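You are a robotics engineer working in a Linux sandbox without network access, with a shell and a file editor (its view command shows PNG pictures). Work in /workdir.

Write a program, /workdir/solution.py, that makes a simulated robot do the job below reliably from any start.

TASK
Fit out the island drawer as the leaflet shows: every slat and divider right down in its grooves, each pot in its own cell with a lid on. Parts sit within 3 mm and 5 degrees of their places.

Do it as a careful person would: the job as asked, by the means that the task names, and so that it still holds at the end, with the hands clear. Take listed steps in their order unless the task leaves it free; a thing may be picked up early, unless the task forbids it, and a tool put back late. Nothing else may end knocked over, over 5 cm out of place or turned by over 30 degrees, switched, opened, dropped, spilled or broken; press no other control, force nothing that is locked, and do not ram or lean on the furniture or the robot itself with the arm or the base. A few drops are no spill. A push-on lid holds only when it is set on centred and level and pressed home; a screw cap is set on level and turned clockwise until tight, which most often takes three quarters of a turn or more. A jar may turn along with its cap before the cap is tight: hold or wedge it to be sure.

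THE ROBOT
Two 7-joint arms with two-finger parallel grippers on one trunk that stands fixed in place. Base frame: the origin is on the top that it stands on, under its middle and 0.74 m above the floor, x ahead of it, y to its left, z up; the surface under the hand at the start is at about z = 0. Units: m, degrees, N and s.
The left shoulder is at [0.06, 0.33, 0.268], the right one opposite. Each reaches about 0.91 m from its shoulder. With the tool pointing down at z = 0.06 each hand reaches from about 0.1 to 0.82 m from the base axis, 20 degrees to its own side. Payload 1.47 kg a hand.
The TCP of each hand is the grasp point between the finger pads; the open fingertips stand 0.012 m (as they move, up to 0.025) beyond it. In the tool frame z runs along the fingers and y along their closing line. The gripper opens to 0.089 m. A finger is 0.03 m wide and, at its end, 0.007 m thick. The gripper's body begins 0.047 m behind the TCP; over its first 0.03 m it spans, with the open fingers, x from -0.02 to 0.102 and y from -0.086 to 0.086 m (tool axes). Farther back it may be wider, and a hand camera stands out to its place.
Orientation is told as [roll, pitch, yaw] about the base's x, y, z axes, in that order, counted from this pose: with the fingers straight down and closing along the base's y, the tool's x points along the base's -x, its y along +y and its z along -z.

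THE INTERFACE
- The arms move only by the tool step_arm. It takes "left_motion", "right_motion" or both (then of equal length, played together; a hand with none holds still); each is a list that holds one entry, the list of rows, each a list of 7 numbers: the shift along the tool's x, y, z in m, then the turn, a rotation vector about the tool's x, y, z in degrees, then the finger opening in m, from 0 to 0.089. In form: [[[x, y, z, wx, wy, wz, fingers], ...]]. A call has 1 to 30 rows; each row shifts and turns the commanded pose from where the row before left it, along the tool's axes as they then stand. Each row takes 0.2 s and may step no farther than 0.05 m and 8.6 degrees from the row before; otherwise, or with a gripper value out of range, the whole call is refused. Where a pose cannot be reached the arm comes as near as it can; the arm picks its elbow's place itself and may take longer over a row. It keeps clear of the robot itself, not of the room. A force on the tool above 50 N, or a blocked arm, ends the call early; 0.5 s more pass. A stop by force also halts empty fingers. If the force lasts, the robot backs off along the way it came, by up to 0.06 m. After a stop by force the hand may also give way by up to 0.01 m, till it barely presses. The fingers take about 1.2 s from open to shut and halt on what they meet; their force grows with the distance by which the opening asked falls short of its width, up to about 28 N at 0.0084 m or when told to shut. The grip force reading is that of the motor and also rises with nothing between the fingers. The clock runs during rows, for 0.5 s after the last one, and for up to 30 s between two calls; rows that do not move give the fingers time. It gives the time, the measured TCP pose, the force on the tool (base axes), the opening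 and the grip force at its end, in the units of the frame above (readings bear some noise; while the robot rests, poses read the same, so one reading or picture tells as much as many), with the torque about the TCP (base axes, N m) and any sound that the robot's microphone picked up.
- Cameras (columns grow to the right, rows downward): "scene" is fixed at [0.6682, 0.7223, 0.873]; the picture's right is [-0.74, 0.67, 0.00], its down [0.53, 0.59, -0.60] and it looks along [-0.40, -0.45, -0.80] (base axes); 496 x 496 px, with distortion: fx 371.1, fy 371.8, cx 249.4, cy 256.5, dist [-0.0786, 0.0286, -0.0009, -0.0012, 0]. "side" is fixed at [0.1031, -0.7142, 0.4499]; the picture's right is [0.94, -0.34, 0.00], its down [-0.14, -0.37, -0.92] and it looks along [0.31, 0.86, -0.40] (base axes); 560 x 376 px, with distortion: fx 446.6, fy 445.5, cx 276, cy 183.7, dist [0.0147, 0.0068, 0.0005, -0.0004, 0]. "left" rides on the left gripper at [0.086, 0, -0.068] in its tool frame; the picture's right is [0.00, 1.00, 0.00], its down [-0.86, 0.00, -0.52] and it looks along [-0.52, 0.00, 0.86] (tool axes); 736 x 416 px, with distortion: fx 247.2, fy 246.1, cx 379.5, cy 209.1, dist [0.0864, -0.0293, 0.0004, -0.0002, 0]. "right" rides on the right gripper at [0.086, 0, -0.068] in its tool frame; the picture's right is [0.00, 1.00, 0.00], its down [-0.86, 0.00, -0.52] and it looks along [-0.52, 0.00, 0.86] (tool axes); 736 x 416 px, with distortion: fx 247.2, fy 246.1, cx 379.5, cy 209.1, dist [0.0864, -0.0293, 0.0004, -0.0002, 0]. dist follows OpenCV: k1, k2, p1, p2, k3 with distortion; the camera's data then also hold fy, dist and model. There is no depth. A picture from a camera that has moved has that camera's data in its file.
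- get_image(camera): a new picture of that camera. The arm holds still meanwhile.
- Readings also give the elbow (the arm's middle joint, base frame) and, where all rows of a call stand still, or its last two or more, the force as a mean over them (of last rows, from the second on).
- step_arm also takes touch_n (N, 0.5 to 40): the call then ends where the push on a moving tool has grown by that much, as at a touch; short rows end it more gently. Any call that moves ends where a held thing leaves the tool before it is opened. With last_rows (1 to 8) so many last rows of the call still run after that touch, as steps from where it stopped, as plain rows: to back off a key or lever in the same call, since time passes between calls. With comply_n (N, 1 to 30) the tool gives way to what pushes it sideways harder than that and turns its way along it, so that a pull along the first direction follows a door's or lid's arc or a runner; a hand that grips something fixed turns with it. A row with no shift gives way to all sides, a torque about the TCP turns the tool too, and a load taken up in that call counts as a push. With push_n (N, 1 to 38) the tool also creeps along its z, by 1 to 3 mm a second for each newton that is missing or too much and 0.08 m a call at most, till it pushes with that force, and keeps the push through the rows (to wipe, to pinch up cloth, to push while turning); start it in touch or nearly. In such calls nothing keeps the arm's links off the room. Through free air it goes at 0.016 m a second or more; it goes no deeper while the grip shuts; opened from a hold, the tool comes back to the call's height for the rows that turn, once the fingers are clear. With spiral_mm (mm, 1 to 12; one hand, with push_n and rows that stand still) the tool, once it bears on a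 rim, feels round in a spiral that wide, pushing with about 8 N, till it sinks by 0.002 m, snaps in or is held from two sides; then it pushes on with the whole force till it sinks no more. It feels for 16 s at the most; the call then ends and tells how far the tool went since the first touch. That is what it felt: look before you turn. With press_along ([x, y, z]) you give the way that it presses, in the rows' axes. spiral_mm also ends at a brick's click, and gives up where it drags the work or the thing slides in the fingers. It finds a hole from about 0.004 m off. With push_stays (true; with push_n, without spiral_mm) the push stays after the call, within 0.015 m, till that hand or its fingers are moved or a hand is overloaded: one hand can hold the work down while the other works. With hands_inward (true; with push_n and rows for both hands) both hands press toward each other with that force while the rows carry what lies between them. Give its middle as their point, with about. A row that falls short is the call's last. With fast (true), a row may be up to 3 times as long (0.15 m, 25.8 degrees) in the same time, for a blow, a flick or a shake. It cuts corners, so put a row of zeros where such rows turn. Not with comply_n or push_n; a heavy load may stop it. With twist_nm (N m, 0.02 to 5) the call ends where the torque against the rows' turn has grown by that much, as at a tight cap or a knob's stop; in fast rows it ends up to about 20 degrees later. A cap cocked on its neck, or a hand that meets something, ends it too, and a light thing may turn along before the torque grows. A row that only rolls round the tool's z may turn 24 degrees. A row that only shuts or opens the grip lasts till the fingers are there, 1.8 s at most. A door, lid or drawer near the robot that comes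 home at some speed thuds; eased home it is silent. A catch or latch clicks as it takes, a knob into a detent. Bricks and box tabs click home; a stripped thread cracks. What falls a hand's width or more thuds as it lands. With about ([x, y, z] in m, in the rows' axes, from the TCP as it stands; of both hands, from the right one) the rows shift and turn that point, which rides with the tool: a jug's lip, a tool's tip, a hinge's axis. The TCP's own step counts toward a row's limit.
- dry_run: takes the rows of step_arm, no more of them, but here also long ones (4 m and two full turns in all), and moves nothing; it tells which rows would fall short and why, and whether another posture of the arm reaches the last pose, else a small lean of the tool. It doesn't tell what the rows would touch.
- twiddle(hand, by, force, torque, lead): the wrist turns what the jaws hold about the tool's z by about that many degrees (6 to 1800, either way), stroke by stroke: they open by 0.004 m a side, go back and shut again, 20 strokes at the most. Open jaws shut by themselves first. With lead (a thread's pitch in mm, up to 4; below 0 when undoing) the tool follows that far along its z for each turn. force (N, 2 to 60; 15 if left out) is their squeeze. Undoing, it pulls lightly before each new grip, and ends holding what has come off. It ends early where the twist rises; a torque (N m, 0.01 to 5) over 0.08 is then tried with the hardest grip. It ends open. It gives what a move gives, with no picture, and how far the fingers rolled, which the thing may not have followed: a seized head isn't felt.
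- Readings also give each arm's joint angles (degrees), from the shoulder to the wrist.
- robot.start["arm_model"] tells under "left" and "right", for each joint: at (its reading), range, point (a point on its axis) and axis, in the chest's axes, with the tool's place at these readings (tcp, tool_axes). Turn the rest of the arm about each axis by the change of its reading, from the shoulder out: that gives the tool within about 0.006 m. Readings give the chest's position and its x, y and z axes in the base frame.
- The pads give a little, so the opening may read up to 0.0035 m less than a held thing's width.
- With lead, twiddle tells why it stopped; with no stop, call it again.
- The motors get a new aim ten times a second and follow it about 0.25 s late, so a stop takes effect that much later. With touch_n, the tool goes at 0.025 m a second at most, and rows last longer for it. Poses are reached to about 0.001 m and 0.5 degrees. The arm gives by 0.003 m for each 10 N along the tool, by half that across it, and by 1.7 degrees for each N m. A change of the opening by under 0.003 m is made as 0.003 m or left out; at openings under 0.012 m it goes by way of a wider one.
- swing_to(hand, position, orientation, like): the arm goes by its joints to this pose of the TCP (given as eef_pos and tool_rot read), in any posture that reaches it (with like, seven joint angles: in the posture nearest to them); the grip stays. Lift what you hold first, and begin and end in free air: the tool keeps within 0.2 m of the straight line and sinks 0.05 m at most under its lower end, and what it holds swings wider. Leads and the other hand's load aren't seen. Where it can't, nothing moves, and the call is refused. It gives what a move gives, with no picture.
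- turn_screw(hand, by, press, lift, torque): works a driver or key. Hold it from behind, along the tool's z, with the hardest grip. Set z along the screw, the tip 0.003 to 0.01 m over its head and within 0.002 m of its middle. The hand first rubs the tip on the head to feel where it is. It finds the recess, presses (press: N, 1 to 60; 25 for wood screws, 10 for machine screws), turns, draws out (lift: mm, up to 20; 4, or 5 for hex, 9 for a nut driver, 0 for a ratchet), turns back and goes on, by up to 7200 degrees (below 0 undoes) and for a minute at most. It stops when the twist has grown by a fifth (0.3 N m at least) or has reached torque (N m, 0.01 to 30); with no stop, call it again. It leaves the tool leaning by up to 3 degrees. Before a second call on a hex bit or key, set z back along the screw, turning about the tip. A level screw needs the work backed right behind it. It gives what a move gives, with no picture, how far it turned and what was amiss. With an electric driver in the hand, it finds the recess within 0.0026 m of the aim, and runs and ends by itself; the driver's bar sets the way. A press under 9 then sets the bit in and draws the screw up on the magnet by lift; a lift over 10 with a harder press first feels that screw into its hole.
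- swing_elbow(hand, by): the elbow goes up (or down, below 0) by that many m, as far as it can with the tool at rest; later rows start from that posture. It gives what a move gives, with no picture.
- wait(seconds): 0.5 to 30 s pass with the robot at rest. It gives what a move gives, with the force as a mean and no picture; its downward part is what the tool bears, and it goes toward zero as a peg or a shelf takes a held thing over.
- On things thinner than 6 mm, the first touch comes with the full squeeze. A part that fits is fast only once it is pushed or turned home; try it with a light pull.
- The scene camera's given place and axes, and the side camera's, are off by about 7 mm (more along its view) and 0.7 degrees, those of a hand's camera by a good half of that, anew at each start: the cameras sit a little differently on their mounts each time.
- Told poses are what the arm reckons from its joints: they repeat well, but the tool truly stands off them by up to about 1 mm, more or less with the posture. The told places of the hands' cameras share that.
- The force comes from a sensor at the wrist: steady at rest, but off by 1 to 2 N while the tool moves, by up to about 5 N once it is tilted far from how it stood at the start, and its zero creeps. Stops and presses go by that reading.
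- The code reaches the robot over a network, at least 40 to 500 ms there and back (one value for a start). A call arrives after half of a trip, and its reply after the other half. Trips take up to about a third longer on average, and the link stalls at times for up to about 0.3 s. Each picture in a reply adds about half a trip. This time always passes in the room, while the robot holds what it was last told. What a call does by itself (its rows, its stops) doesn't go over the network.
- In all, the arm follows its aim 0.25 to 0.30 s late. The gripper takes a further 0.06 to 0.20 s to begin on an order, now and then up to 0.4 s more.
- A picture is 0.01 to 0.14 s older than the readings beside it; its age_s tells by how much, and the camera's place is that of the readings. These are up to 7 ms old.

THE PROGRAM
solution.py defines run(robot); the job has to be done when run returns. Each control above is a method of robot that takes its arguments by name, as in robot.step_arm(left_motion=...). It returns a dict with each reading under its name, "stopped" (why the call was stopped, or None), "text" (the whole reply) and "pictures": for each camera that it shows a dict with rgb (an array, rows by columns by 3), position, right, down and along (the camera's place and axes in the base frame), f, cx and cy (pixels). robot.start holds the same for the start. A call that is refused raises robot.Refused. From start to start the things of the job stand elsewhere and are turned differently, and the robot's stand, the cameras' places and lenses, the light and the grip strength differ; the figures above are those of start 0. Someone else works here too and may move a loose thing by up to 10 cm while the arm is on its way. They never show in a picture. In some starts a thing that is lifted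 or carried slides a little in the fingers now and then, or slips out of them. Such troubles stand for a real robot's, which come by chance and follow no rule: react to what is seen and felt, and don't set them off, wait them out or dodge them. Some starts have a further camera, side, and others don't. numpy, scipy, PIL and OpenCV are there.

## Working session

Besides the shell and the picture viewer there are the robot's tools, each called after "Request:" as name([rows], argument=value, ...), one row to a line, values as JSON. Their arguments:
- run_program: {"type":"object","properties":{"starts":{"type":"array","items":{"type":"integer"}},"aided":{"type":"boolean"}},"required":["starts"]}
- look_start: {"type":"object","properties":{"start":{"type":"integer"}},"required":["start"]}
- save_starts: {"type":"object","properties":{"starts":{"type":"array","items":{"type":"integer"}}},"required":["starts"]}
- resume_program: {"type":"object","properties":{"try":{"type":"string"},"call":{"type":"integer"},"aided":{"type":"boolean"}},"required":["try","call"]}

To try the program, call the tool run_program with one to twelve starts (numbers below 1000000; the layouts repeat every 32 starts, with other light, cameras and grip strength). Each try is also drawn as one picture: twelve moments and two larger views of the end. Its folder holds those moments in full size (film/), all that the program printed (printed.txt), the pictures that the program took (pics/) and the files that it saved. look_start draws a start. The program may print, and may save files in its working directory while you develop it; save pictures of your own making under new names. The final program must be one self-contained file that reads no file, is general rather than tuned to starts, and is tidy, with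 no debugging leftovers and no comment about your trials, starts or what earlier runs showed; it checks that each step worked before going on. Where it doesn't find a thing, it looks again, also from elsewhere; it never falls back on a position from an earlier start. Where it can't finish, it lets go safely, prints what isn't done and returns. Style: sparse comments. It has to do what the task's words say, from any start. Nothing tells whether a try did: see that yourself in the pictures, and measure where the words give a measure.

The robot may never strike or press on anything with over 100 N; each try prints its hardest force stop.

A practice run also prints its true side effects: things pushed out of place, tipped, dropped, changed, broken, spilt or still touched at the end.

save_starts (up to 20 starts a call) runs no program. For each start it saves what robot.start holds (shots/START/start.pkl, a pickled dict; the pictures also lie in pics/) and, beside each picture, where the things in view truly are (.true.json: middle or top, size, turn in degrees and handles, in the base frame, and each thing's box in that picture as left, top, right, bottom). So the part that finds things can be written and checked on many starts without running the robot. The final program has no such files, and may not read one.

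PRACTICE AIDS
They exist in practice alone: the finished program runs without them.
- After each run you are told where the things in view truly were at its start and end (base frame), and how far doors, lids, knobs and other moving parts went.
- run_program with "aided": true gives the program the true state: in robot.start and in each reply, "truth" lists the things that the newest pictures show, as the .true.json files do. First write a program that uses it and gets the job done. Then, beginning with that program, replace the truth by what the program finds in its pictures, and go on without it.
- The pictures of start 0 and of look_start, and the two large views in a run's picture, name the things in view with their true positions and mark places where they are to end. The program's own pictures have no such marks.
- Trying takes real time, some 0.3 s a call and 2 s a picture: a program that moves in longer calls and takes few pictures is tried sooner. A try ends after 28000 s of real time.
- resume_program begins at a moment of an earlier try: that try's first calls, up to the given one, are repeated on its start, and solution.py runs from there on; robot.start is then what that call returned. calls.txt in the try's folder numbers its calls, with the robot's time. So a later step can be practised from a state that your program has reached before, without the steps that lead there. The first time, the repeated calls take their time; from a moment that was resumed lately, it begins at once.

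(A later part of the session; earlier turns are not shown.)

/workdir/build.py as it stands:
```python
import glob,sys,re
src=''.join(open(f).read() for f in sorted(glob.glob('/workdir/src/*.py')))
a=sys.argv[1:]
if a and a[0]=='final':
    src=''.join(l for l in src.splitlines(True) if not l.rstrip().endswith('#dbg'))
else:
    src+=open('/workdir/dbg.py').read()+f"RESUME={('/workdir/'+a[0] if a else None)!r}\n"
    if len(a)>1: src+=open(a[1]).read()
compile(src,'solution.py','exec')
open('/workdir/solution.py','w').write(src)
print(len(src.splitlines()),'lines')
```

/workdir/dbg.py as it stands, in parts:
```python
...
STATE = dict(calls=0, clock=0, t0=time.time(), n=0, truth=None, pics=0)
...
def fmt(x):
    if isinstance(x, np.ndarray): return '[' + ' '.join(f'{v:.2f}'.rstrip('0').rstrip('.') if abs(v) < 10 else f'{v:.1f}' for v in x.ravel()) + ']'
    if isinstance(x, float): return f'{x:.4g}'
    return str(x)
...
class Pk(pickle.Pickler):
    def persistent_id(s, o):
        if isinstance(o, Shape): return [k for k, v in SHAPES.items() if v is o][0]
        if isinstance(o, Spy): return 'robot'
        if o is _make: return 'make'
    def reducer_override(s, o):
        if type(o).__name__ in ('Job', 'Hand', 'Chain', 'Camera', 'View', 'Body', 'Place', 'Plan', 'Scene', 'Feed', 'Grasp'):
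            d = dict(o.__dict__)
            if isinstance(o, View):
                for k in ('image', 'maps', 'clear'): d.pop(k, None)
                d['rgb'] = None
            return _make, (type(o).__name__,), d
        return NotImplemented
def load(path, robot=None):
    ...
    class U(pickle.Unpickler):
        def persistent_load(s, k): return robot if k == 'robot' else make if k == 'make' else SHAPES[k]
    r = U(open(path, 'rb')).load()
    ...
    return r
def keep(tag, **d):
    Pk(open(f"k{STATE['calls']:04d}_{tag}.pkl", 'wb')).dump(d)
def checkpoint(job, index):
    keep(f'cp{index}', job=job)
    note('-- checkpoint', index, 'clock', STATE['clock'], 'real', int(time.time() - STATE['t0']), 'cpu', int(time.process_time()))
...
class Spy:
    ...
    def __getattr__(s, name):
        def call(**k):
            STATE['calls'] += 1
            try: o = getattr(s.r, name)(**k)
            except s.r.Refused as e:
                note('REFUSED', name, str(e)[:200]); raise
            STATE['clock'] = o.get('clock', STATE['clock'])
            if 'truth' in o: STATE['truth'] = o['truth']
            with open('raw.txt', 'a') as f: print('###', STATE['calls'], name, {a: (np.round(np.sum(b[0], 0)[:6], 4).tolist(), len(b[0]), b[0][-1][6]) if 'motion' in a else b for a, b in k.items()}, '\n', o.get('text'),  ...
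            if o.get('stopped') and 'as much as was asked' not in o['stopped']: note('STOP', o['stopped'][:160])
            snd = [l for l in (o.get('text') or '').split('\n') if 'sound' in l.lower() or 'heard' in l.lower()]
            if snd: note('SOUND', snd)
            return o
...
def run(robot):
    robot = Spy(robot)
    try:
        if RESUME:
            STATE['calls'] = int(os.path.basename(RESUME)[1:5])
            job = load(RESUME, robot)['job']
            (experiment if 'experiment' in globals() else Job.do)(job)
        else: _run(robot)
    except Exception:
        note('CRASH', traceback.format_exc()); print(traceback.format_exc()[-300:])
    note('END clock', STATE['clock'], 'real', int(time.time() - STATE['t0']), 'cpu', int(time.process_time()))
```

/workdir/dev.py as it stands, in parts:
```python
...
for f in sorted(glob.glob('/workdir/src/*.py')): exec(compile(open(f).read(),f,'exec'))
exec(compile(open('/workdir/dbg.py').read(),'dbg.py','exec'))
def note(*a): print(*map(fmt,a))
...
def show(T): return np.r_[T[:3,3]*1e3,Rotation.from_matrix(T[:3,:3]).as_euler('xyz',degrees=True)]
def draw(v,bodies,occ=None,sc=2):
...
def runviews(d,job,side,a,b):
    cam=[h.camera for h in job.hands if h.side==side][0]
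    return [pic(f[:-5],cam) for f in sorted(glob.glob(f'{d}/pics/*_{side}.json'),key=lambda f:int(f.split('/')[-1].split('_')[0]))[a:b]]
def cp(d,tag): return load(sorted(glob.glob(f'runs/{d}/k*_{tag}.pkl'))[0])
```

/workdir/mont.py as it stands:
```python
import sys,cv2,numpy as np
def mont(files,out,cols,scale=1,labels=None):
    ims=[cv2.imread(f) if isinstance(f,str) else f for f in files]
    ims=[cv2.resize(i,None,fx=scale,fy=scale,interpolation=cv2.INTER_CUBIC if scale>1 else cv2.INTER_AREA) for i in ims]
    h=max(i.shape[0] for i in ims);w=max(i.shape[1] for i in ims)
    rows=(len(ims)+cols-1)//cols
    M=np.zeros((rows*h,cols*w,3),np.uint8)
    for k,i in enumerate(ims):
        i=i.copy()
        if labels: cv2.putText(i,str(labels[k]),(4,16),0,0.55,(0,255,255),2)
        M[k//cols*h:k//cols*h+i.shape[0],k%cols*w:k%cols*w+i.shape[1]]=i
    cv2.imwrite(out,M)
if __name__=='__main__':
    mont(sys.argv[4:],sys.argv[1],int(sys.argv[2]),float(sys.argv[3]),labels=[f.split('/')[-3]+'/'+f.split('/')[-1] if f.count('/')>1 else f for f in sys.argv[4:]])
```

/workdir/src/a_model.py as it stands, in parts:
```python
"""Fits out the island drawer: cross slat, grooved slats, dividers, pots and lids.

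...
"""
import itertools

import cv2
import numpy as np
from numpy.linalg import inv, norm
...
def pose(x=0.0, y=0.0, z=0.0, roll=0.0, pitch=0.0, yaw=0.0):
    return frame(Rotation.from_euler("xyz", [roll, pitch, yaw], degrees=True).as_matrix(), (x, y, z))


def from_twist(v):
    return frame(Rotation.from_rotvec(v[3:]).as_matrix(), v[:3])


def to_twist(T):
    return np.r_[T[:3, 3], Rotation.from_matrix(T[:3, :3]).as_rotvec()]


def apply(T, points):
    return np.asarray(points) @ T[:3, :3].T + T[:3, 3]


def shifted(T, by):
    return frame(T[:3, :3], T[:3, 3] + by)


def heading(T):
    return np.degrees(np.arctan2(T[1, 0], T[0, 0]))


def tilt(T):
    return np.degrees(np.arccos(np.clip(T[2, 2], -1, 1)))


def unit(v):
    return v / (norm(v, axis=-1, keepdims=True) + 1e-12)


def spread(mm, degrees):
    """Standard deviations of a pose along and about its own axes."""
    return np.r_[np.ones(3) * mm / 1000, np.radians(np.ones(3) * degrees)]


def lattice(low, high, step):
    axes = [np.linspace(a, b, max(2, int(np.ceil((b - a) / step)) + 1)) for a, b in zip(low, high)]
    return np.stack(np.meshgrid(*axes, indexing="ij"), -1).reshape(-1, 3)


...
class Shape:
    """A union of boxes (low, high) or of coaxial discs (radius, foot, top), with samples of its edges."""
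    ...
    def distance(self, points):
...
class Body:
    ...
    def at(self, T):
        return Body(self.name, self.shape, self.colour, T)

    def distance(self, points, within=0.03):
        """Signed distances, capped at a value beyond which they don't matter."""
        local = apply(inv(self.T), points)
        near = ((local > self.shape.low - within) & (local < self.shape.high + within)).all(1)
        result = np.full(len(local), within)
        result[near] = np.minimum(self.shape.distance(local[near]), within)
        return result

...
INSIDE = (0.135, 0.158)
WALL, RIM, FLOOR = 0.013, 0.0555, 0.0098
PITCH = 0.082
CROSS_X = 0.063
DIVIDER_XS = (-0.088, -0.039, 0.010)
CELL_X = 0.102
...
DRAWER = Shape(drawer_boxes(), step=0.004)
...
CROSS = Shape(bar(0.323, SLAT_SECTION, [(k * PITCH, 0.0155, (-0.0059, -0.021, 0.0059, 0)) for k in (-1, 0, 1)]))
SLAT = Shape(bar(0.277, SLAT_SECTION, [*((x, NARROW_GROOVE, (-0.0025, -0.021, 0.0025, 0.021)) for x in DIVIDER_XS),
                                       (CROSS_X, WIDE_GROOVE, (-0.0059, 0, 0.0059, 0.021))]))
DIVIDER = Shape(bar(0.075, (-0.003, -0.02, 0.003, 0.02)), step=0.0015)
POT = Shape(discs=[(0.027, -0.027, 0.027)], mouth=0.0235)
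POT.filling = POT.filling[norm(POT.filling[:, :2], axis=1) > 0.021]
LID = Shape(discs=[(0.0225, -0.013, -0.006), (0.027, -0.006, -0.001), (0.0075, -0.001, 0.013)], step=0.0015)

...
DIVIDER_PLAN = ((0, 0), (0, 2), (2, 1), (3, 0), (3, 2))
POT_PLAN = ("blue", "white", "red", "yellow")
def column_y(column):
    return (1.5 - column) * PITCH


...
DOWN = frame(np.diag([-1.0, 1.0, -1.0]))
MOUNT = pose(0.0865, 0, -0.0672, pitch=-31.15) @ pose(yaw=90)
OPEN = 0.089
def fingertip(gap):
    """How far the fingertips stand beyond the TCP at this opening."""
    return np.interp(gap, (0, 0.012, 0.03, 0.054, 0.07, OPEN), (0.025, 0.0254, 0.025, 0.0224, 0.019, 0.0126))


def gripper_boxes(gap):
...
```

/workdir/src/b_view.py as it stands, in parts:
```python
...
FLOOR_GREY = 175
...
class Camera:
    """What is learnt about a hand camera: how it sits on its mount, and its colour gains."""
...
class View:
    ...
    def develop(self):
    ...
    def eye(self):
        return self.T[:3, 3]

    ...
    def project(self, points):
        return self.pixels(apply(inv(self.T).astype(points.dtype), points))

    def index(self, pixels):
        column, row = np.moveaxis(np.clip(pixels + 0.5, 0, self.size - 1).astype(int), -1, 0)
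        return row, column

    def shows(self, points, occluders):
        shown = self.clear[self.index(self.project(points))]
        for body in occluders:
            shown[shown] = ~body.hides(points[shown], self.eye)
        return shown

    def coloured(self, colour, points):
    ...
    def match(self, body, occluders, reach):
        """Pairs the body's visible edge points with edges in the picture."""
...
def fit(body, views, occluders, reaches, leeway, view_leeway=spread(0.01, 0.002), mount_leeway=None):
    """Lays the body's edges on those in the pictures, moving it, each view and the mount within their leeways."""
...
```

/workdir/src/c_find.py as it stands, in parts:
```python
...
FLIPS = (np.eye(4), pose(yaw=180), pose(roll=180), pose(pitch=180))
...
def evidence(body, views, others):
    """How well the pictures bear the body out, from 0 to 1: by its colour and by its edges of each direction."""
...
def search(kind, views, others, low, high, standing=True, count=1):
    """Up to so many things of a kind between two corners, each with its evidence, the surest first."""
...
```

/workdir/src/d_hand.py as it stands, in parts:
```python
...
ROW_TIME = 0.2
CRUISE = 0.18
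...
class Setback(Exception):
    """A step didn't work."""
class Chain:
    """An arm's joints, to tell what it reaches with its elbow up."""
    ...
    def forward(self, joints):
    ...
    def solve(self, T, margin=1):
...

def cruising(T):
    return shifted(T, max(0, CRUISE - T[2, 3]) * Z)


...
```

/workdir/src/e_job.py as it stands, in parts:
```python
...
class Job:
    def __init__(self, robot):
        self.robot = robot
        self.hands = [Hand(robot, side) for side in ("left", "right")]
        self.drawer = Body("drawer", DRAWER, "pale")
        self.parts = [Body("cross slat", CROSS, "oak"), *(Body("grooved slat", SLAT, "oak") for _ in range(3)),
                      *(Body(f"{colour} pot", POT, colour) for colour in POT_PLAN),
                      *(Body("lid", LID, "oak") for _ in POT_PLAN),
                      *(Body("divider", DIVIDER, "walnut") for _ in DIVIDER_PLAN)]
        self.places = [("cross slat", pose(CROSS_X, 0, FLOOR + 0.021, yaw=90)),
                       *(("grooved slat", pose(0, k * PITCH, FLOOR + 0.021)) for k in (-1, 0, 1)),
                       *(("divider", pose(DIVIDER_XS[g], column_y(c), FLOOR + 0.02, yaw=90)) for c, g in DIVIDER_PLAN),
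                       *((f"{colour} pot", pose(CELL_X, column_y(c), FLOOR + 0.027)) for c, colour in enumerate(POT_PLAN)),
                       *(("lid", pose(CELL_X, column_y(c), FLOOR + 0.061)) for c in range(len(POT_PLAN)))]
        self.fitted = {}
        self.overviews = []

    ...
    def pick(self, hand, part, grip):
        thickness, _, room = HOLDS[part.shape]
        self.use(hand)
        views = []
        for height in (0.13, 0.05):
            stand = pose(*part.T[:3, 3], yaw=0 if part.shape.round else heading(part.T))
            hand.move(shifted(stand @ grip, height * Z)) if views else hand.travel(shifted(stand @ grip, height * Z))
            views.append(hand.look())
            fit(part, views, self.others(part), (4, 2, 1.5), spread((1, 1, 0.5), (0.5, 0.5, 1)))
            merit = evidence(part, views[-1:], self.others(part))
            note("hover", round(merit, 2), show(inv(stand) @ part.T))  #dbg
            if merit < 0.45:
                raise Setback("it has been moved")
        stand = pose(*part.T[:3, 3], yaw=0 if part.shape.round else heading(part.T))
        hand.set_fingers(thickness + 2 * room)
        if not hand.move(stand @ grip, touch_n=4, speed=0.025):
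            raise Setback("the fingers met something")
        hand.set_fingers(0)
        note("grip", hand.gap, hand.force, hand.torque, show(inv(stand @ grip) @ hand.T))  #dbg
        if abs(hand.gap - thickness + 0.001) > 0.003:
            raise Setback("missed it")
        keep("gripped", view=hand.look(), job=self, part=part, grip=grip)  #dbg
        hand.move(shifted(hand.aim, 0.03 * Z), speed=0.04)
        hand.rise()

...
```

```bash
cd /workdir && python3 - <<'E'
s=open('src/a_model.py').read()
s=s.replace("0.0059","0.006").replace("WALL, RIM, FLOOR = 0.013, 0.0555, 0.0098","WALL, RIM, FLOOR = 0.013, 0.0555, 0.0097").replace("import itertools\n","import itertools\nfrom collections import namedtuple\nfrom functools import cache\n")
open('src/a_model.py','w').write(s)

s=open('src/c_find.py').read()
s+='''

def track(body, views, others, leeway, nudges=((0.003, 0, 0), (-0.003, 0, 0), (0, 0.003, 0), (0, -0.003, 0))):
    """Measures a body whose place is roughly known, and gives the evidence for it."""
    trials = []
    for nudge in ((0, 0, 0), *nudges):
        trial = body.at(shifted(body.T, nudge))
        fit(trial, views, others, (4, 2, 1.5), leeway)
        trials.append((evidence(trial, views, others), trial.T))
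    merit, body.T = max(trials, key=lambda trial: trial[0] + 0.03 * (trial is trials[0]))
    return merit
'''
open('src/c_find.py','w').write(s)

s=open('src/d_hand.py').read()
a=s.index("def cruising(T)")
s=s[:a]+'''def raised(T, height=CRUISE):
    return shifted(T, max(0, height - T[2, 3]) * Z)


def apart(A, B, lever=0.1):
    twist = to_twist(inv(A) @ B)
    return np.hypot(norm(twist[:3]), lever * norm(twist[3:]))


def viewpoint(target, yaw, distance, slant):
    """The tool's pose for seeing the target, clear of the fingers, from so many degrees off the vertical."""
    T = pose(pitch=20 - slant, yaw=yaw) @ DOWN
    return shifted(T, target - apply(T @ MOUNT, distance * unit(Z - 0.2 * Y)))


class Hand:
    def __init__(self, robot, side):
        self.robot, self.side, self.camera, self.chain = robot, side, Camera(), Chain(robot.start, side)
        self.read(robot.start)
        self.aim, self.opening = self.T, OPEN
        self.load = self.grip = None
        outward = np.sign(self.chain.shoulder[1])
        self.berth = shifted(pose(0.12, 0.24 * outward, yaw=60 * outward - 180) @ DOWN, self.chain.shoulder)

    def read(self, reply):
        self.T = pose(*reply[f"{self.side}_eef_pos"], *reply[f"{self.side}_tool_rot"]) @ DOWN
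        self.wrench = np.r_[reply[f"{self.side}_ft_force"], reply[f"{self.side}_ft_torque"]]
        self.gap = reply[f"{self.side}_finger_gap"]
        return not reply.get("stopped")

    def order(self, control, **arguments):
        try:
            return self.read(control(**arguments))
        except self.robot.Refused:
            return False

    def stretch(self, point):
        return norm(point[:2] - self.chain.shoulder[:2])

    def reaches(self, *poses):
        for T in poses:
            spine = apply(T, [(0, 0, 0), (0, 0, -0.25)])[:, :2]
            if min(norm(spine, axis=1)) < 0.17 or min(norm(spine - self.chain.shoulder[:2] * (1, -1), axis=1)) < 0.22:
                return False
        return all(self.chain.solve(T) is not None for T in poses)

    def play(self, path, **options):
        rows = [to_twist(inv(a) @ b) for a, b in zip([self.aim, *path], path)]
        rows = [np.r_[row[:3], np.degrees(row[3:]), self.opening].tolist() for row in rows]
        unhindered = self.order(self.robot.step_arm, **{f"{self.side}_motion": [rows]}, **options)
        arrived = unhindered and apart(self.T, path[-1]) < 0.006
        self.aim = path[-1] if arrived else self.T
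        if self.load and not arrived:
            self.rest(1)
        if self.load and self.gap < self.grip.width - 0.0045:
            self.load.T, self.load = self.T @ inv(self.grip.T), None
            raise Setback("it slipped out of the fingers")
        return arrived

    def move(self, *poses, speed=0.12, **options):
        """Leads the tool through the poses, and tells whether it got there without a stop."""
        path = []
        for start, end in zip([self.aim, *poses], poses):
            count = max(1, int(np.ceil(apart(start, end, 0.17) / (speed * ROW_TIME))))
            path += [start @ from_twist(to_twist(inv(start) @ end) * (k + 1) / count) for k in range(count)]
        return all(self.play(path[k:k + 30], **options) for k in range(0, len(path), 30))

    def go(self, *poses, **options):
        if not self.move(*poses, **options):
            raise Setback("the arm was stopped on its way")

    def rest(self, seconds=0.5):
        self.order(self.robot.wait, seconds=seconds)

    def set_fingers(self, opening):
        self.opening = float(np.clip(opening, 0, OPEN))
        self.play([self.aim] * 3)

    def route(self, start, end, step):
        """The poses that the joints pass on their direct way, kept level and clear of the trunk."""
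        ends = self.chain.solve(start, -2), self.chain.solve(end, 0)
        if ends[0] is None or ends[1] is None:
            return [end]
        count = int(np.ceil((np.abs(ends[1] - ends[0]) * (1, 1, 1, 1, 1, 1, 0.5)).max() / step))
        poses = []
        for share in np.arange(1, count) / max(count, 1):
            T = self.chain.forward(np.radians(ends[0] + share * (ends[1] - ends[0])))[0]
            T[2, 3] = start[2, 3] + share * (end - start)[2, 3]
            x, y, _ = apply(T, -0.25 * Z)
            poses.append(shifted(T, max(0, np.sqrt(max(0, 0.19**2 - y**2)) - abs(x)) * X))
        return [*poses, end]

    def swing(self, T):
        joints = self.chain.solve(T, 0)
        angles = Rotation.from_matrix((T @ DOWN)[:3, :3]).as_euler("xyz", degrees=True)
        arrived = joints is not None and self.order(self.robot.swing_to, hand=self.side, position=T[:3, 3].tolist(),
                                                    orientation=angles.tolist(), like=joints.tolist())
        self.aim = T if arrived else self.T
        return arrived

    def travel(self, T):
        """Takes the empty hand to a pose, over everything on the bench."""
        if self.T[2, 3] < CRUISE - 0.045:
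            self.move(raised(self.aim))
        above = T if T[2, 3] > CRUISE - 0.04 else raised(T)
        if self.T[2, 3] < CRUISE - 0.045:
            raise Setback("the hand can't be lifted")
        if not self.swing(above) and not [self.swing(via) for via in self.route(self.aim, above, 35)][-1]:
            raise Setback("the arm found no way there")
        if above is not T:
            self.go(T)

    def look(self):
        self.rest()
        return View(self.robot.get_image(camera=self.side)["pictures"][self.side], self.camera, self.gap)
'''
open('src/d_hand.py','w').write(s)
E
cat > src/e_grip.py <<'E'


# ---------------------------------------------------------------- grips and feeding in

# T is the tool's pose in the part's frame, width what the fingers close on, room how far each stands off before.
Grip = namedtuple("Grip", "T width room cost")


def grip_at(tips, width, room, cost):
    return Grip(tips @ DOWN @ pose(z=-fingertip(width)), width, room, cost)


@cache
def upright_grips(shape):
    """The grips from a part's top, with which it can be put in."""
    top = shape.high[2]
    if shape.round:
        width, depths = (0.054, (0.013, 0.01, 0.0065)) if shape is POT else (0.015, (0.012,))
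        return [grip_at(pose(z=top - depth, yaw=yaw), width, 0.007, (depths[0] - depth) * 200)
                for yaw in range(0, 360, 15) for depth in depths]
    offsets, depths = ((0, -0.014, 0.014), (0.019, 0.01)) if shape is DIVIDER else (np.arange(-3, 4) * 0.02, (0.025, 0.014))
    return [grip_at(pose(x, 0, top - depth, pitch=pitch, yaw=yaw), 2 * shape.high[1], 0.007,
                    8 * abs(x) / shape.high[0] + abs(pitch) / 10 + (depths[0] - depth) * 300)
            for x, yaw, pitch, depth in itertools.product(offsets, (0, 180), (0, -12, 12, -24, 24), depths)]


def likenesses(shape):
    """The turns about its upright that leave a shape as it was."""
    return [pose(yaw=yaw) for yaw in range(0, 360, 90 if shape.round else 360 if shape is SLAT else 180)]


def stance(body):
    """The body's pose with its top up where that is a matter of choice, and level if it is nearly so."""
    T = body.T @ FLIPS[2] if body.shape is DIVIDER and body.T[2, 2] < 0 else body.T
    if tilt(T) < 4 and abs(T[2, 0]) * body.shape.high[0] < 0.002:
        return pose(*T[:3, 3], yaw=0 if body.shape.round else heading(T))
    if body.shape.round:
        return pose(*T[:3, 3], pitch=tilt(T), yaw=np.degrees(np.arctan2(T[1, 2], T[0, 2])))
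    return T


@cache
def gripper_points(gap):
    return np.vstack([lattice(low, high, 0.006 if high[2] > -0.01 else 0.02) for low, high in gripper_boxes(gap)])


def clearance(tool, gap, bodies):
    points = apply(tool, gripper_points(gap))
    points = points[points[:, 2] < 0.13]
    near = [body for body in bodies if norm((body.T - tool)[:2, 3]) < body.shape.radius + 0.2]
    return min(np.min(gaps, initial=0.01) for gaps in [points[:, 2], *(body.distance(points, 0.01) for body in near)])


class Feed:
    """Lowers a held part to its seat, working it about where it catches."""

    def __init__(self, hand, goal, hold):
        self.hand, self.goal, self.hold, self.shape = hand, goal, hold, hand.load.shape
        self.unloaded = hand.wrench

    @property
    def left(self):
        return (self.hand.T - self.goal @ self.hold)[2, 3]

    def bearing(self):
        """How hard the part is held up, and at which end, from -1 to 1."""
        wrench = self.hand.wrench - self.unloaded
        up, lopsided = wrench[2], -wrench[3:] @ self.goal[:3, 1] / self.shape.high[0]
        if self.shape in (SLAT, CROSS):
            up = max(0.4 * up + 0.6 * abs(lopsided), up - 0.7)
        else:
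            up -= 0.7
        return up, np.clip(lopsided / max(up, 1), -1, 1)

    def lower(self, height, force, speed=0.006):
        """Goes down, yielding to a push from the side or else making up for the arm's own drift."""
        aside = (self.hand.wrench - self.unloaded)[:3] * (1, 1, 0)
        if norm(aside) > 1.5:
            now = self.hand.T @ inv(self.hold)
            self.goal = shifted(self.goal, (now - self.goal)[:3, 3] * (1, 1, 0) + 0.0001 * aside + 0.0002 * unit(aside))
        drift = (self.goal @ self.hold - self.hand.T)[:3, 3] * (0.7, 0.7, 0)
        return self.hand.move(shifted(self.hand.aim, drift + (height - self.left) * Z), speed=speed, touch_n=force)

    def work(self, size):
        end, centre = self.bearing()[1], self.hand.aim @ inv(self.hold)
        phase = np.linspace(0, 2 * np.pi, 30)[1:]
        along, across = -size * np.sin(phase) * (1 if end > 0 else -1), 1.2 * size * np.sin(3 * phase)
        turn = np.degrees(across * end / max(self.shape.high[0], 0.08))
        path = [centre @ pose(x, y, yaw=yaw) @ self.hold for x, y, yaw in zip(along, across, turn)]
        self.hand.play([*path, path[-1]])
        self.tell("work", size)  #dbg

    def enter(self, lip):
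        for height in lip + np.array([0.008, 0.003, -0.002, -0.004, -0.007]):
            self.lower(height, 5)
            self.tell("enter", round((height - lip) * 1e3))  #dbg
            for size in (0.001, 0.0018):
                if self.bearing()[0] > 0.6:
                    self.work(size)
            if self.left > height + 0.005:
                return False
        return True

    def seat(self, lowest=-0.004):
        for force in (4, 8, 14):
            if self.left > 0.012:
                self.lower(0.01, force, 0.012)
            self.lower(lowest, force)
            self.tell("seat", force)  #dbg
            if self.left < 0.002 + max(lowest, 0):
                break
            if not self.shape.round:
                self.hand.move(shifted(self.hand.aim, -0.001 * Z))
                self.work(0.001)
        return self.left < 0.01
    def tell(self, *a): note("  ", *a, show(inv(self.goal) @ self.hand.T @ inv(self.hold))[[0, 1, 2, 5]], self.hand.wrench - self.unloaded, np.array(self.bearing()))  #dbg
E
rm src/e_job.py; cat > src/f_job.py <<'E'


# ---------------------------------------------------------------- what is where

SURE = 0.6
VIEW_PLAY = spread(0.7, 0.15)
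LOOKOUTS = ((0.35, 0.55), (0.36, -0.1), (0.35, 0.25), (0.3, -0.3), (0.52, -0.1), (0.3, 0.75), (0.5, 0.55), (0.22, 0.05))


class Scene:
    def __init__(self, robot):
        self.hands = [Hand(robot, side) for side in ("left", "right")]
        self.drawer = Body("drawer", DRAWER, "pale")
        self.layout = [Body("cross slat", CROSS, "oak", pose(CROSS_X, 0, FLOOR + 0.021, yaw=90))]
        self.layout += [Body("grooved slat", SLAT, "oak", pose(0, k * PITCH, FLOOR + 0.021)) for k in (-1, 0, 1)]
        self.layout += [Body("divider", DIVIDER, "walnut", pose(DIVIDER_XS[groove], column_y(column), FLOOR + 0.02, yaw=90))
                        for column, groove in DIVIDER_PLAN]
        self.layout += [Body(f"{colour} pot", POT, colour, pose(CELL_X, column_y(column), FLOOR + 0.027))
                        for column, colour in enumerate(POT_PLAN)]
        self.layout += [Body("lid", LID, "oak", shifted(pot.T, 0.033 * Z)) for pot in self.layout[-len(POT_PLAN):]]
        self.parts = [place.at(None) for place in self.layout]
        self.overviews = []

    def others(self, *parts):
        return [body for body in (self.drawer, *self.parts) if body.T is not None and body not in parts]

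    def goal(self, place):
        T = self.drawer.T @ place.T
        for pot in self.others() if place.shape is LID else ():
            if pot.shape is POT and norm((pot.T - T)[:2, 3]) < 0.01:
                T[:2, 3] = pot.T[:2, 3]
        return T

    def sits(self, part, place):
        if part.name != place.name or part.T is None:
            return False
        off = inv(self.goal(place)) @ stance(part)
        square = part.shape.round or min(abs(heading(off @ turn)) for turn in likenesses(part.shape)) < 3
        highest = off[2, 3] + max(0, abs(part.T[2, 0]) - 0.004) * part.shape.high[0]
        return square and tilt(off) < 4 and norm(off[:2, 3]) < 0.0024 and -0.003 < highest < 0.0015

    def filled(self, place):
        return any(self.sits(part, place) for part in self.parts)

    def loose(self):
        return [part for part in self.parts if not any(self.sits(part, place) for place in self.layout)]

    def over_drawer(self, point, margin=0.0):
        return (np.abs(apply(inv(self.drawer.T), point)[..., :2]) < DRAWER.high[:2] + margin).all(-1)

    def clear_for(self, hand):
        for other in self.hands:
            if other is not hand and apart(other.T, other.berth) > 0.02:
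                other.travel(other.berth)

    def look_round(self, hand, target, yaws, distance, slant, count=4):
        self.clear_for(hand)
        views = []
        for yaw in yaws:
            options = (viewpoint(target, yaw + turn, distance, slant + lean)
                       for lean in (0, -15, 15) for turn in (0, 20, -20))
            T = next((T for T in options if hand.reaches(T, raised(T))), None)
            if T is not None and len(views) < count:
                try:
                    hand.travel(T)
                except Setback:
                    continue
                if hand.opening < OPEN and not hand.load:
                    hand.set_fingers(OPEN)
                views.append(hand.look())
        return views

    def anchor(self, views):
        """Corrects the views' places by the drawer that they show."""
        fit(self.drawer.at(self.drawer.T), views, self.others(self.drawer), (4, 3, 2, 1.5), spread(1e-3, 1e-4), VIEW_PLAY)

    def find_drawer(self):
        for x, y in itertools.product((0.35, 0.5), (0.2, 0.4, 0, -0.2)):
            views = self.look_round(self.hands[y < 0.1], np.array([x, y, 0]), (90, -90), 0.45, 0, 1)
            for merit, body in search(self.drawer, views, [], (x - 0.3, y - 0.35, 0.04), (x + 0.35, y + 0.35, 0.06)):
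                if merit > 0.7:
                    self.drawer.T = pose(*body.T[:2, 3], yaw=heading(body.T))
                    return
        raise Setback("the drawer is nowhere to be seen")

    def calibrate(self, hand):
        centre = self.drawer.T[:3, 3]
        views = [*self.look_round(hand, centre, (90, 180, -90, 0), 0.25, 28),
                 *self.look_round(hand, centre, (90, -90), 0.32, 0)]
        drawer = self.drawer.at(self.drawer.T)
        fit(drawer, views, [], (10, 8, 5, 3, 2, 1.5, 1.5), spread((10, 10, 0.5), (0.05, 0.05, 2)),
            spread(0.1, 0.02), spread(4, 0.5))
        floor = apply(drawer.T, lattice((-0.08, -0.1, FLOOR), (0.08, 0.1, FLOOR), 0.01))
        shades = np.vstack([view.image[view.index(view.project(floor[view.shows(floor, [])]))] for view in views])
        hand.camera.gain = hand.camera.gain * FLOOR_GREY / np.median(shades, axis=0)
        hand.camera.calibrated = True
        for view in views:
            view.develop()
        note("cal", hand.side, len(views), show(drawer.T), show(hand.camera.fix), evidence(drawer, views, []))  #dbg
        if hand is self.hands[0]:
            self.drawer.T = pose(*drawer.T[:2, 3], yaw=heading(drawer.T))

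    def review(self, views, target, radius):
        """Measures the known parts round the target again, and forgets those that aren't there."""
        if self.over_drawer(target, 0.03):
            self.anchor(views)
        for part in self.others(self.drawer):
            inner, others = apply(part.T, part.shape.filling[::7]), self.others(part)
            good = [view for view in views if view.shows(inner, others).mean() > 0.3]
            if part.distance([target], 1)[0] < radius and len(good) > 1:
                merit = track(part, good, others, spread(2, 1))
                note("  review", part.name, round(merit, 2), show(part.T), truth(part)) if merit < 0.7 or radius < 0.1 else 0  #dbg
                if merit < SURE:
                    part.T = None

    def survey(self, target, distance=0.35, turn=0):
        """Looks at a spot from all sides and searches it for the parts whose places aren't known."""
        target = np.array([*target[:2], 0.02])
        hand = min(self.hands, key=lambda hand: abs(hand.stretch(target) - 0.4))
        views = self.look_round(hand, target, np.array([0, 90, 180, -90]) + turn, distance, 18)
        keep("survey", views=views, job=self, target=target, distance=distance)  #dbg
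        if len(views) > 1:
            self.take_in(views, target, 0.85 * distance)
            self.overviews = self.overviews[:8] + views

    def take_in(self, views, target, radius):
        self.review(views, target, 0.6 * radius)
        names = dict.fromkeys(part.name for part in sorted(self.parts, key=lambda part: -part.shape.radius))
        for (standing, top), name in itertools.product(((True, 0.09), (False, 0.13)), names):
            missing = [part for part in self.parts if part.name == name and part.T is None]
            corners = (*(target[:2] - radius), 0), (*(target[:2] + radius), top)
            found = search(missing[0], views, self.others(), *corners, standing, len(missing)) if missing else []
            for part, (merit, body) in zip(missing, found):
                note("found" if merit > SURE + 0.05 else "  junk", name, standing, round(merit, 2), show(body.T), truth(body))  #dbg
                if merit > SURE + 0.05:
                    part.T = body.T

    def hunt(self, wanted, turn=0):
        for lookout in LOOKOUTS:
            if any(part.T is None for part in wanted):
                self.survey(lookout, turn=turn)

    def unseen(self, tool):
        """The share of the gripper's underside that would be where no picture has shown free air."""
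        points = apply(tool, lattice((-0.04, -0.05, -0.047), (0.115, 0.05, -0.047), 0.02))
        free = self.over_drawer(points, 0.03)
        for view in self.overviews:
            free |= view.coloured("bench", points)
        return 1 - free.mean()


# ---------------------------------------------------------------- the job

Plan = namedtuple("Plan", "cost hand part grip goal")


class Job(Scene):
    def __init__(self, robot):
        super().__init__(robot)
        self.botched = []

    def ways_to_take(self, part, grips):
        stand, others = stance(part), self.others(part)
        for grip in grips:
            tool = stand @ grip.T
            if tool[2, 2] < -0.6:
                free = clearance(tool, grip.width + 2 * grip.room, others)
                wariness = sum(3 * np.exp(-apart(tool, T, 0.02) / 0.015) for T in self.botched)
                if free > -0.001:
                    yield grip.cost + max(0, 0.005 - free) * 600 + 4 * self.unseen(tool) + wariness, grip

    def plan(self, parts, goals, grips):
        options = []
        for part in parts:
            for (cost, grip), goal, hand in itertools.product(self.ways_to_take(part, grips), goals, self.hands):
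                stretch = max(hand.stretch(T[:3, 3]) for T in (part.T, goal))
                options.append(Plan(cost + 2 * stretch + 20 * max(0, stretch - 0.62), hand, part, grip, goal))
        best = None
        for plan in sorted(options, key=lambda plan: plan.cost):
            if best and plan.cost >= best.cost:
                break
            take, put = stance(plan.part) @ plan.grip.T, plan.goal @ plan.grip.T
            if plan.hand.reaches(put, take, raised(put), raised(take @ pose(z=-0.05))):
                short = self.shortfall(put, plan.grip, plan.part)
                if short < (0.008 if plan.part.shape is POT else 0.001) and not (best and best.cost <= plan.cost + 100 * short):
                    best = plan._replace(cost=plan.cost + 100 * short)
        return best

    def shortfall(self, tool, grip, part):
        """How far above this pose the fingers have to stay so as to open freely."""
        heights = np.arange(0, 0.01, 0.001)
        return next((z for z in heights if clearance(shifted(tool, z * Z), grip.width + 0.008, self.others(part)) > 0.001), 1)

    def take(self, hand, part, grip):
        views, origin = [], stance(part)
        part.T = origin
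        for back in (0.13, 0.05):
            above = part.T @ grip.T @ pose(z=-0.05)
            hand.go(above) if views else hand.travel(shifted(above, (back - 0.05) * Z))
            if hand.opening < OPEN:
                hand.set_fingers(OPEN)
            views.append(hand.look())
            track(part, views, self.others(part), spread((1, 1, 0.3), (0.05, 0.05, 0.001 if part.shape.round else 1)))
            merit = evidence(part, views[-1:], self.others(part))
            note(" hover", round(merit, 2), show(inv(origin) @ part.T), truth(part))  #dbg
            if merit < SURE - 0.1:
                keep("moved", views=views, job=self, part=part)  #dbg
                raise Setback("it isn't where it was")
        hand.set_fingers(grip.width + 2 * grip.room)
        tool = part.T @ grip.T
        self.botched.append(tool)
        if not hand.move(tool, touch_n=4, speed=0.025) and apart(hand.T, tool) > 0.003:
            hand.move(above, speed=0.05)
            raise Setback("the fingers met something")
        hand.set_fingers(0)
        off = to_twist(inv(tool) @ hand.T)
        note(" grip", hand.gap, off[:3] * 1e3)  #dbg
        if not -0.0035 < hand.gap - grip.width < 0.002:
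            hand.set_fingers(grip.width + 2 * grip.room)
            hand.move(above, speed=0.05)
            raise Setback("the fingers missed it")
        self.botched.pop()
        hand.load, hand.grip = part, grip._replace(T=grip.T @ pose(off[0], 0, off[2]))

    def carry(self, hand, goal):
        """Brings the load to just above the goal, no higher than it takes to clear everything."""
        part, end = hand.load, goal @ hand.grip.T
        corners = lattice(part.shape.low, part.shape.high, 1)
        hanging = max(T[2, 3] - apply(T @ inv(hand.grip.T), corners)[:, 2].min() for T in (hand.aim, end))
        tallest = max(apply(body.T, body.shape.points)[:, 2].max() for body in self.others(part))
        start, end = (raised(T, tallest + hanging + 0.028) for T in (hand.aim, end))
        hand.go(start, speed=0.05)
        stops = [start, end]
        if part.shape in (SLAT, CROSS):
            outward = [(T[:3, 3] - hand.chain.shoulder) * (1, 1, 0) for T in stops]
            stops = [shifted(T, np.clip(norm(v), 0.28, 0.38) * unit(v) - v) for T, v in zip(stops, outward)]
        hand.go(stops[0], *hand.route(*stops, 10), end)

    def release(self, hand):
        part, grip = hand.load, hand.grip
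        part.T, hand.load = hand.T @ inv(grip.T), None
        hand.set_fingers(grip.width + 0.008)
        hand.move(hand.aim @ pose(z=-0.04), speed=0.05)

    def measure_load(self, hand):
        """The tool's pose in the frame of its load, from a picture that also shows the drawer."""
        part, view = hand.load, hand.look()
        part.T = view.tool @ inv(hand.grip.T)
        self.anchor([view])
        part.T = expected = view.tool @ inv(hand.grip.T)
        leeway = spread((2, 0.5, 4), (0.2, 1, 0.3)) if part.shape in (SLAT, CROSS) else spread((0.3, 0.5, 3), (0.3, 0.5, 0.3))
        merit = track(part, [view], self.others(part), leeway, [(0, 0, -z) for z in (0.003, 0.006, 0.009, 0.012)])
        note(" inhand", round(merit, 2), show(inv(expected) @ part.T), truth(part), hand.gap)  #dbg
        keep("inhand", view=view, job=self, part=part, grip=hand.grip.T)  #dbg
        return inv(part.T) @ hand.T

    def put_in(self, hand, goal):
        part = hand.load
        lip = RIM - goal[2, 3] - part.shape.low[2]
        for _ in range(3):
            self.carry(hand, goal)
            feed = Feed(hand, goal, self.measure_load(hand))
            hand.go(shifted(goal @ feed.hold, (max(lip, 0.007) + 0.018) * Z), speed=0.04)
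            if part.shape is POT:
                done = feed.seat(self.shortfall(shifted(goal @ feed.hold, -0.002 * Z), hand.grip, part) % 1 - 0.002)
            else:
                done = (part.shape is LID or feed.enter(lip)) and feed.seat()
            if done:
                break
        if part.shape is not POT:
            feed.lower(feed.left - 0.008, 20 if part.shape is LID else 8)
        hand.grip = hand.grip._replace(T=feed.hold)
        self.release(hand)
        part.T[2, 3] = goal[2, 3]

    def install(self, place, attempt):
        goal = self.goal(place)
        wanted = [part for part in self.loose() if part.name == place.name]
        self.hunt(wanted, 45 * attempt)
        parts = [part for part in wanted if part.T is not None]
        plan = self.plan(parts, [goal @ turn for turn in likenesses(place.shape)], upright_grips(place.shape))
        if plan is None:
            raise NotImplementedError("no plan")
        hand, part = plan.hand, plan.part
        note("==", self.layout.index(place), place.name, hand.side, round(plan.cost, 1), show(part.T), show(plan.grip.T @ DOWN), round(heading(plan.goal)))  #dbg
        try:
            self.clear_for(hand)
            self.take(hand, part, plan.grip)
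            self.put_in(hand, plan.goal)
        except Setback as reason:
            note("SETBACK", reason, show(hand.T), truth(part))  #dbg
            if hand.load:
                raise
            spot, part.T = part.T[:3, 3], None
            self.survey(spot, 0.28)
            return
        yaw = heading(hand.T @ DOWN)
        views = self.look_round(hand, goal[:3, 3], (yaw, yaw + 90, yaw - 90, yaw + 180), 0.21, 20, 2)
        keep("placed", views=views, job=self, part=part, goal=goal)  #dbg
        self.review(views, goal[:3, 3], 0.025)
        if part.T is None:
            self.survey(goal[:3, 3], 0.28)
        note(" placed", self.filled(place), part.T is not None and show(inv(plan.goal) @ part.T))  #dbg

    def do(self):
        if self.drawer.T is None:
            self.find_drawer()
            for hand in self.hands:
                self.calibrate(hand)
            self.hunt(self.parts)
        for place in self.layout:
            for attempt in range(4):
                if not self.filled(place):
                    checkpoint(self, self.layout.index(place))  #dbg
                    self.install(place, attempt)
            if not self.filled(place):
                raise Setback("not filled")


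def run(robot):
    Job(robot).do()
E
python3 - <<'E'
s=open('/workdir/dbg.py').read()
s=s.replace("; print(traceback.format_exc()[-300:])","")
s=s.replace("def keep(",'''def truth(b):
    if not STATE['truth'] or b.T is None: return ''
    key = b.name.split()[0]
    c = [t for t in STATE['truth'] if key in t['name'] and 'centre' in t]
    if not c: return ''
    t = min(c, key=lambda t: norm(t['centre'] - b.T[:3, 3]))
    return 'true' + fmt(np.round((t['centre'] - b.T[:3, 3]) * 1e3, 1))
def _tuple(name, v): return globals()[name](*v)
def keep(''')
s=s.replace("        if o is _make: return 'make'\n","        if o is _make: return 'make'\n        if o is _tuple: return 'tuple'\n")
s=s.replace("    def reducer_override(s, o):\n","    def reducer_override(s, o):\n        if type(o).__name__ in ('Grip', 'Plan'): return _tuple, (type(o).__name__, tuple(o))\n")
s=s.replace("make if k == 'make' else","make if k == 'make' else _tuple if k == 'tuple' else")
s=s.replace("if 'truth' in o: STATE","if name == 'get_image' and 'truth' in o: STATE")
open('/workdir/dbg.py','w').write(s)
E
cat > t9.py <<'E'
from dev import *
class R: 
    start=pickle.load(open('shots/7/start.pkl','rb'))
old=cp('010_start7','cp0')['job']
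job=Job(R);job.drawer=old.drawer
t=time.time()
for side,tg,a in (('left',(.35,.55,.02),8),('right',(.36,-.1,.02),7)):
    V=runviews('runs/010_start7',old,side,a,a+4);job.take_in(V,np.array(tg),.3);job.overviews+=V;print(time.time()-t)
for pl in job.layout:
    t=time.time();g=job.goal(pl)
    p=job.plan([q for q in job.loose() if q.name==pl.name],[g@u for u in likenesses(pl.shape)],upright_grips(pl.shape))
    note(pl.name,p.hand.side,round(p.cost,2),show(p.part.T)[:2],show(p.grip.T@DOWN),round(heading(p.goal)),job.unseen(stance(p.part)@p.grip.T),round(time.time()-t,1));p.part.T=p.goal
E
python3 t9.py
```

```text
found cross slat True 0.81 [332.1 578.2 24.4 2.59 -0.08 0.05] 
found grooved slat True 0.88 [330.4 485.2 24.5 -0.39 -0.05 0.03] 
found grooved slat True 0.87 [330.2 530.5 24.4 2.19 0.13 -179.9] 
found grooved slat True 0.87 [330.3 623.5 24.5 1.08 -0.05 0.08] 
  junk white pot True 0.46 [541.2 489.9 35.8 -0.24 0.29 -11.0] 
  junk white pot False 0.54 [532.8 483.0 27.6 -11.9 62.4 -14.5] 
  junk lid False 0.34 [367.5 545.0 107.4 -163.3 83.9 -76.5] 
  junk lid False 0.31 [320.1 547.0 113.5 -93.9 82.2 -5.18] 
  junk lid False 0.3 [410.7 546.4 105.6 109.0 82.8 -161.3] 
  junk lid False 0.28 [350.1 573.0 107.2 11.2 85.3 100.6] 
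9.840310335159302
found blue pot True 0.9 [400.3 -88.3 26.0 -0.09 -0.35 7.48] 
found white pot True 0.94 [292.9 28.0 26.5 0.51 0.32 1.05] 
found red pot True 0.92 [394.1 21.0 26.0 0.84 -0.55 -5.19] 
found yellow pot True 0.84 [291.7 -117.8 26.5 0.07 0.58 13.7] 
found divider True 0.86 [209.4 -26.9 23.8 0.75 0.01 -0.05] 
found divider True 0.85 [209.7 15.0 23.3 -0.64 0 179.7] 
found divider True 0.83 [209.0 -69.2 24.1 0.45 -0.04 -179.7] 
found divider True 0.83 [208.9 -110.6 23.7 0.75 -0.01 -0.38] 
found divider True 0.83 [209.2 -152.9 24.5 -0.27 -0.16 -0.11] 
found lid True 0.85 [450.8 -186.4 11.2 0.28 0.13 3.33] 
found lid True 0.75 [270.5 -258.3 11.0 0.3 -0.28 9.72] 
found lid True 0.74 [526.2 10.3 10.4 0.04 0.07 2.94] 
found lid True 0.71 [620.1 -13.9 10.7 -0.06 -0.11 4.43] 
13.655958890914917
cross slat left 1.55 [332.1 578.2] [0 0 21.4 0 0 0] 90 0.2037 0.3
grooved slat left 1.17 [330.3 623.5] [0 0 21.4 0 0 0] 0 0.09259 0.3
grooved slat left 1.66 [330.4 485.2] [0 0 21.4 0 0 0] 0 0.2593 0.2
grooved slat left 1.78 [330.2 530.5] [0 0 21.4 0 0 180.0] 0 0.2778 0.1
divider left 3.47 [209.4 -26.9] [10.2 0 24.0 0 24.0 0] 90 0.07407 0.4
divider left 1 [208.9 -110.6] [0 0 26.2 0 0 0] 90 0.01852 0.3
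divider left 1.01 [209.2 -152.9] [0 0 26.2 0 0 0] 90 0 0.2
divider left 1.22 [209.0 -69.2] [0 0 26.2 0 0 180.0] 90 0.09259 0.1
divider left 1.29 [209.7 15.0] [0 0 26.2 0 0 180.0] 90 0.1481 0.1
blue pot left 1.58 [400.3 -88.3] [0 0 36.4 0 0 45.0] 0 0 0.6
white pot left 1.31 [292.9 28.0] [0 0 36.4 0 0 -120.0] 90 0.1111 0.1
red pot left 1.31 [394.1 21.0] [0 0 36.4 0 0 150.0] 0 0.07407 0.3
yellow pot left 1.58 [291.7 -117.8] [0 0 36.4 0 0 0] 0 0.01852 1.5
lid left 1.13 [526.2 10.3] [0 0 26.3 0 0 45.0] 0 0 0.1
lid left 1.35 [270.5 -258.3] [0 0 26.3 0 0 180.0] 0 0 0.1
lid left 1.85 [450.8 -186.4] [0 0 26.3 0 0 0] 0 0 0
lid right 1.89 [620.1 -13.9] [0 0 26.3 0 0 0] 0 0.03704 0
```

```bash
cd /workdir && cat > t10.py <<'E'
from dev import *
D=[]
for s in (6,7):
    for f in sorted(glob.glob(f'runs/010_start{s}/k*_placed.pkl'))[-3:]:
        D.append(load(f))
for d in D[:0]: pass
for lo,hi,r in [(-.007,-.002,.027),(-.006,-.002,.027),(-.006,-.001,.027),(-.005,-.002,.027),(-.006,-.003,.027),(-.007,-.003,.027),(-.006,-.002,.0275),(-.006,-.002,.028),(-.006,-.002,.0265)]:
    sh=Shape(discs=[(.0225,-.013,lo),(r,lo,hi),(.0075,hi,.013)],step=.0015);E=[]
    for d in D:
        b=Body('lid',sh,'oak',d['part'].T.copy());oth=d['job'].others(d['part'])
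        fit(b,d['views'],oth,(3,2,1.5,1.5),spread(2,1))
        m=[v.match(b,oth,2) for v in d['views']];o=np.concatenate([x[3][x[4]>.3] for x in m])
        E.append([evidence(b,d['views'],oth),np.abs(o).mean(),b.T[2,3]*1e3,tilt(b.T)])
    print(lo,hi,r,np.mean(E,0).round(3).tolist())
d=cp('010_start6','inhand');d=load('runs/010_start6/k0508_inhand.pkl');d2=load('runs/010_start6/k0391_inhand.pkl')
mont([draw(d['view'],[d['part']],[],2)[200:700,480:1040],draw(d2['view'],[d2['part']],[],2)[200:700,480:1040],draw(D[1]['views'][0],[D[1]['part']],[],4)[400:900,1220:1780]],'tmp/m.png',3,.8)
E
python3 t10.py
```

```text
-0.007 -0.002 0.027 [0.801, 0.573, 69.022, 1.116]
-0.006 -0.002 0.027 [0.757, 0.625, 69.084, 1.235]
-0.006 -0.001 0.027 [0.829, 0.542, 68.105, 1.172]
-0.005 -0.002 0.027 [0.768, 0.626, 69.152, 1.559]
-0.006 -0.003 0.027 [0.749, 0.636, 70.14, 1.639]
-0.007 -0.003 0.027 [0.741, 0.644, 70.065, 1.294]
-0.006 -0.002 0.0275 [0.732, 0.704, 67.713, 1.554]
-0.006 -0.002 0.028 [0.642, 0.791, 66.455, 1.546]
-0.006 -0.002 0.0265 [0.812, 0.608, 70.23, 0.774]
```

```bash
cd /workdir && cat > t10.py <<'E'
from dev import *
from scipy.optimize import minimize
D=[]
for s in (6,7):
    for f in sorted(glob.glob(f'runs/010_start{s}/k*_placed.pkl'))[-3:]:
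        D.append(load(f))
def ev(x):
    lo,hi,r,kr,top=x/1e3
    sh=Shape(discs=[(.0225,-.013,lo),(r,lo,hi),(kr,hi,top)],step=.0015);E=[];B=[]
    for d in D:
        b=Body('lid',sh,'oak',pose(*d['part'].T[:2,3],.0696));oth=[o for o in d['job'].others(d['part']) if norm((o.T-b.T)[:2,3])<.1]
        fit(b,d['views'],oth,(3,2,1.5),spread((2,2,.01),.01));B.append(b)
        m=[v.match(b,oth,2) for v in d['views']];o=np.concatenate([x[3][x[4]>.3] for x in m])
        E.append([evidence(b,d['views'],oth),np.abs(o).mean()])
    return np.mean(E,0),B
x0=np.array([-6,-1.5,26.3,7.5,13])
r=minimize(lambda x:ev(x)[0][1],x0,method='Nelder-Mead',options=dict(maxfev=130,initial_simplex=np.vstack([x0,x0+np.eye(5)*.7])))
e,B=ev(r.x);print(r.x,e)
mont([draw(D[k]['views'][j],[B[k]],[],5)[520:1070,1600:2200] for k,j in((0,0),(1,1),(4,0))],'tmp/m.png',3,.7)
E
python3 t10.py
```

```text
[-2.04 -1.95 26.75  6.93 11.09] [0.69 0.38]
```

View /workdir/tmp/m.png

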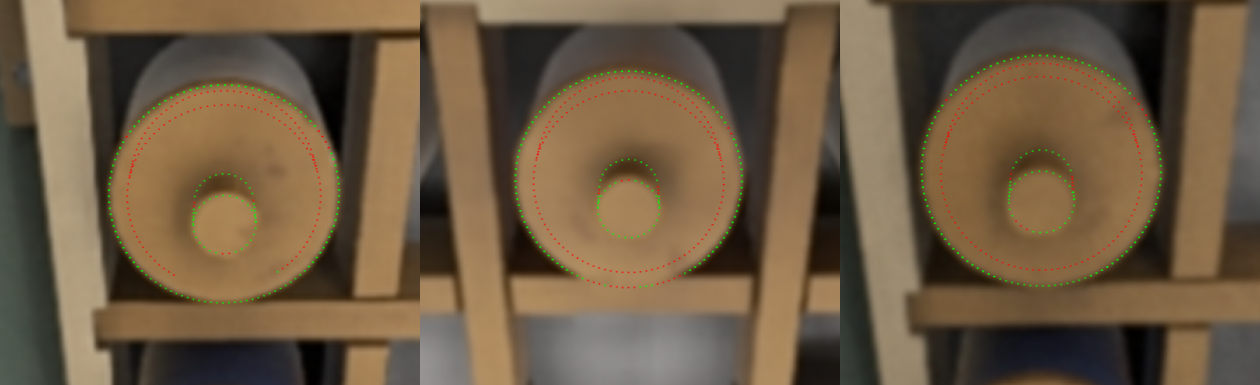

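```bash
cd /workdir && sed -i 's/(0.0225, -0.013, -0.006), (0.027, -0.006, -0.001), (0.0075, -0.001, 0.013)/(0.022, -0.013, -0.006), (0.0267, -0.006, -0.002), (0.0072, -0.002, 0.012)/' src/a_model.py && sed -i 's/(0.015, (0.012,))/(0.015, (0.0115,))/' src/e_grip.py && python3 build.py
```

```text
1284 lines
```

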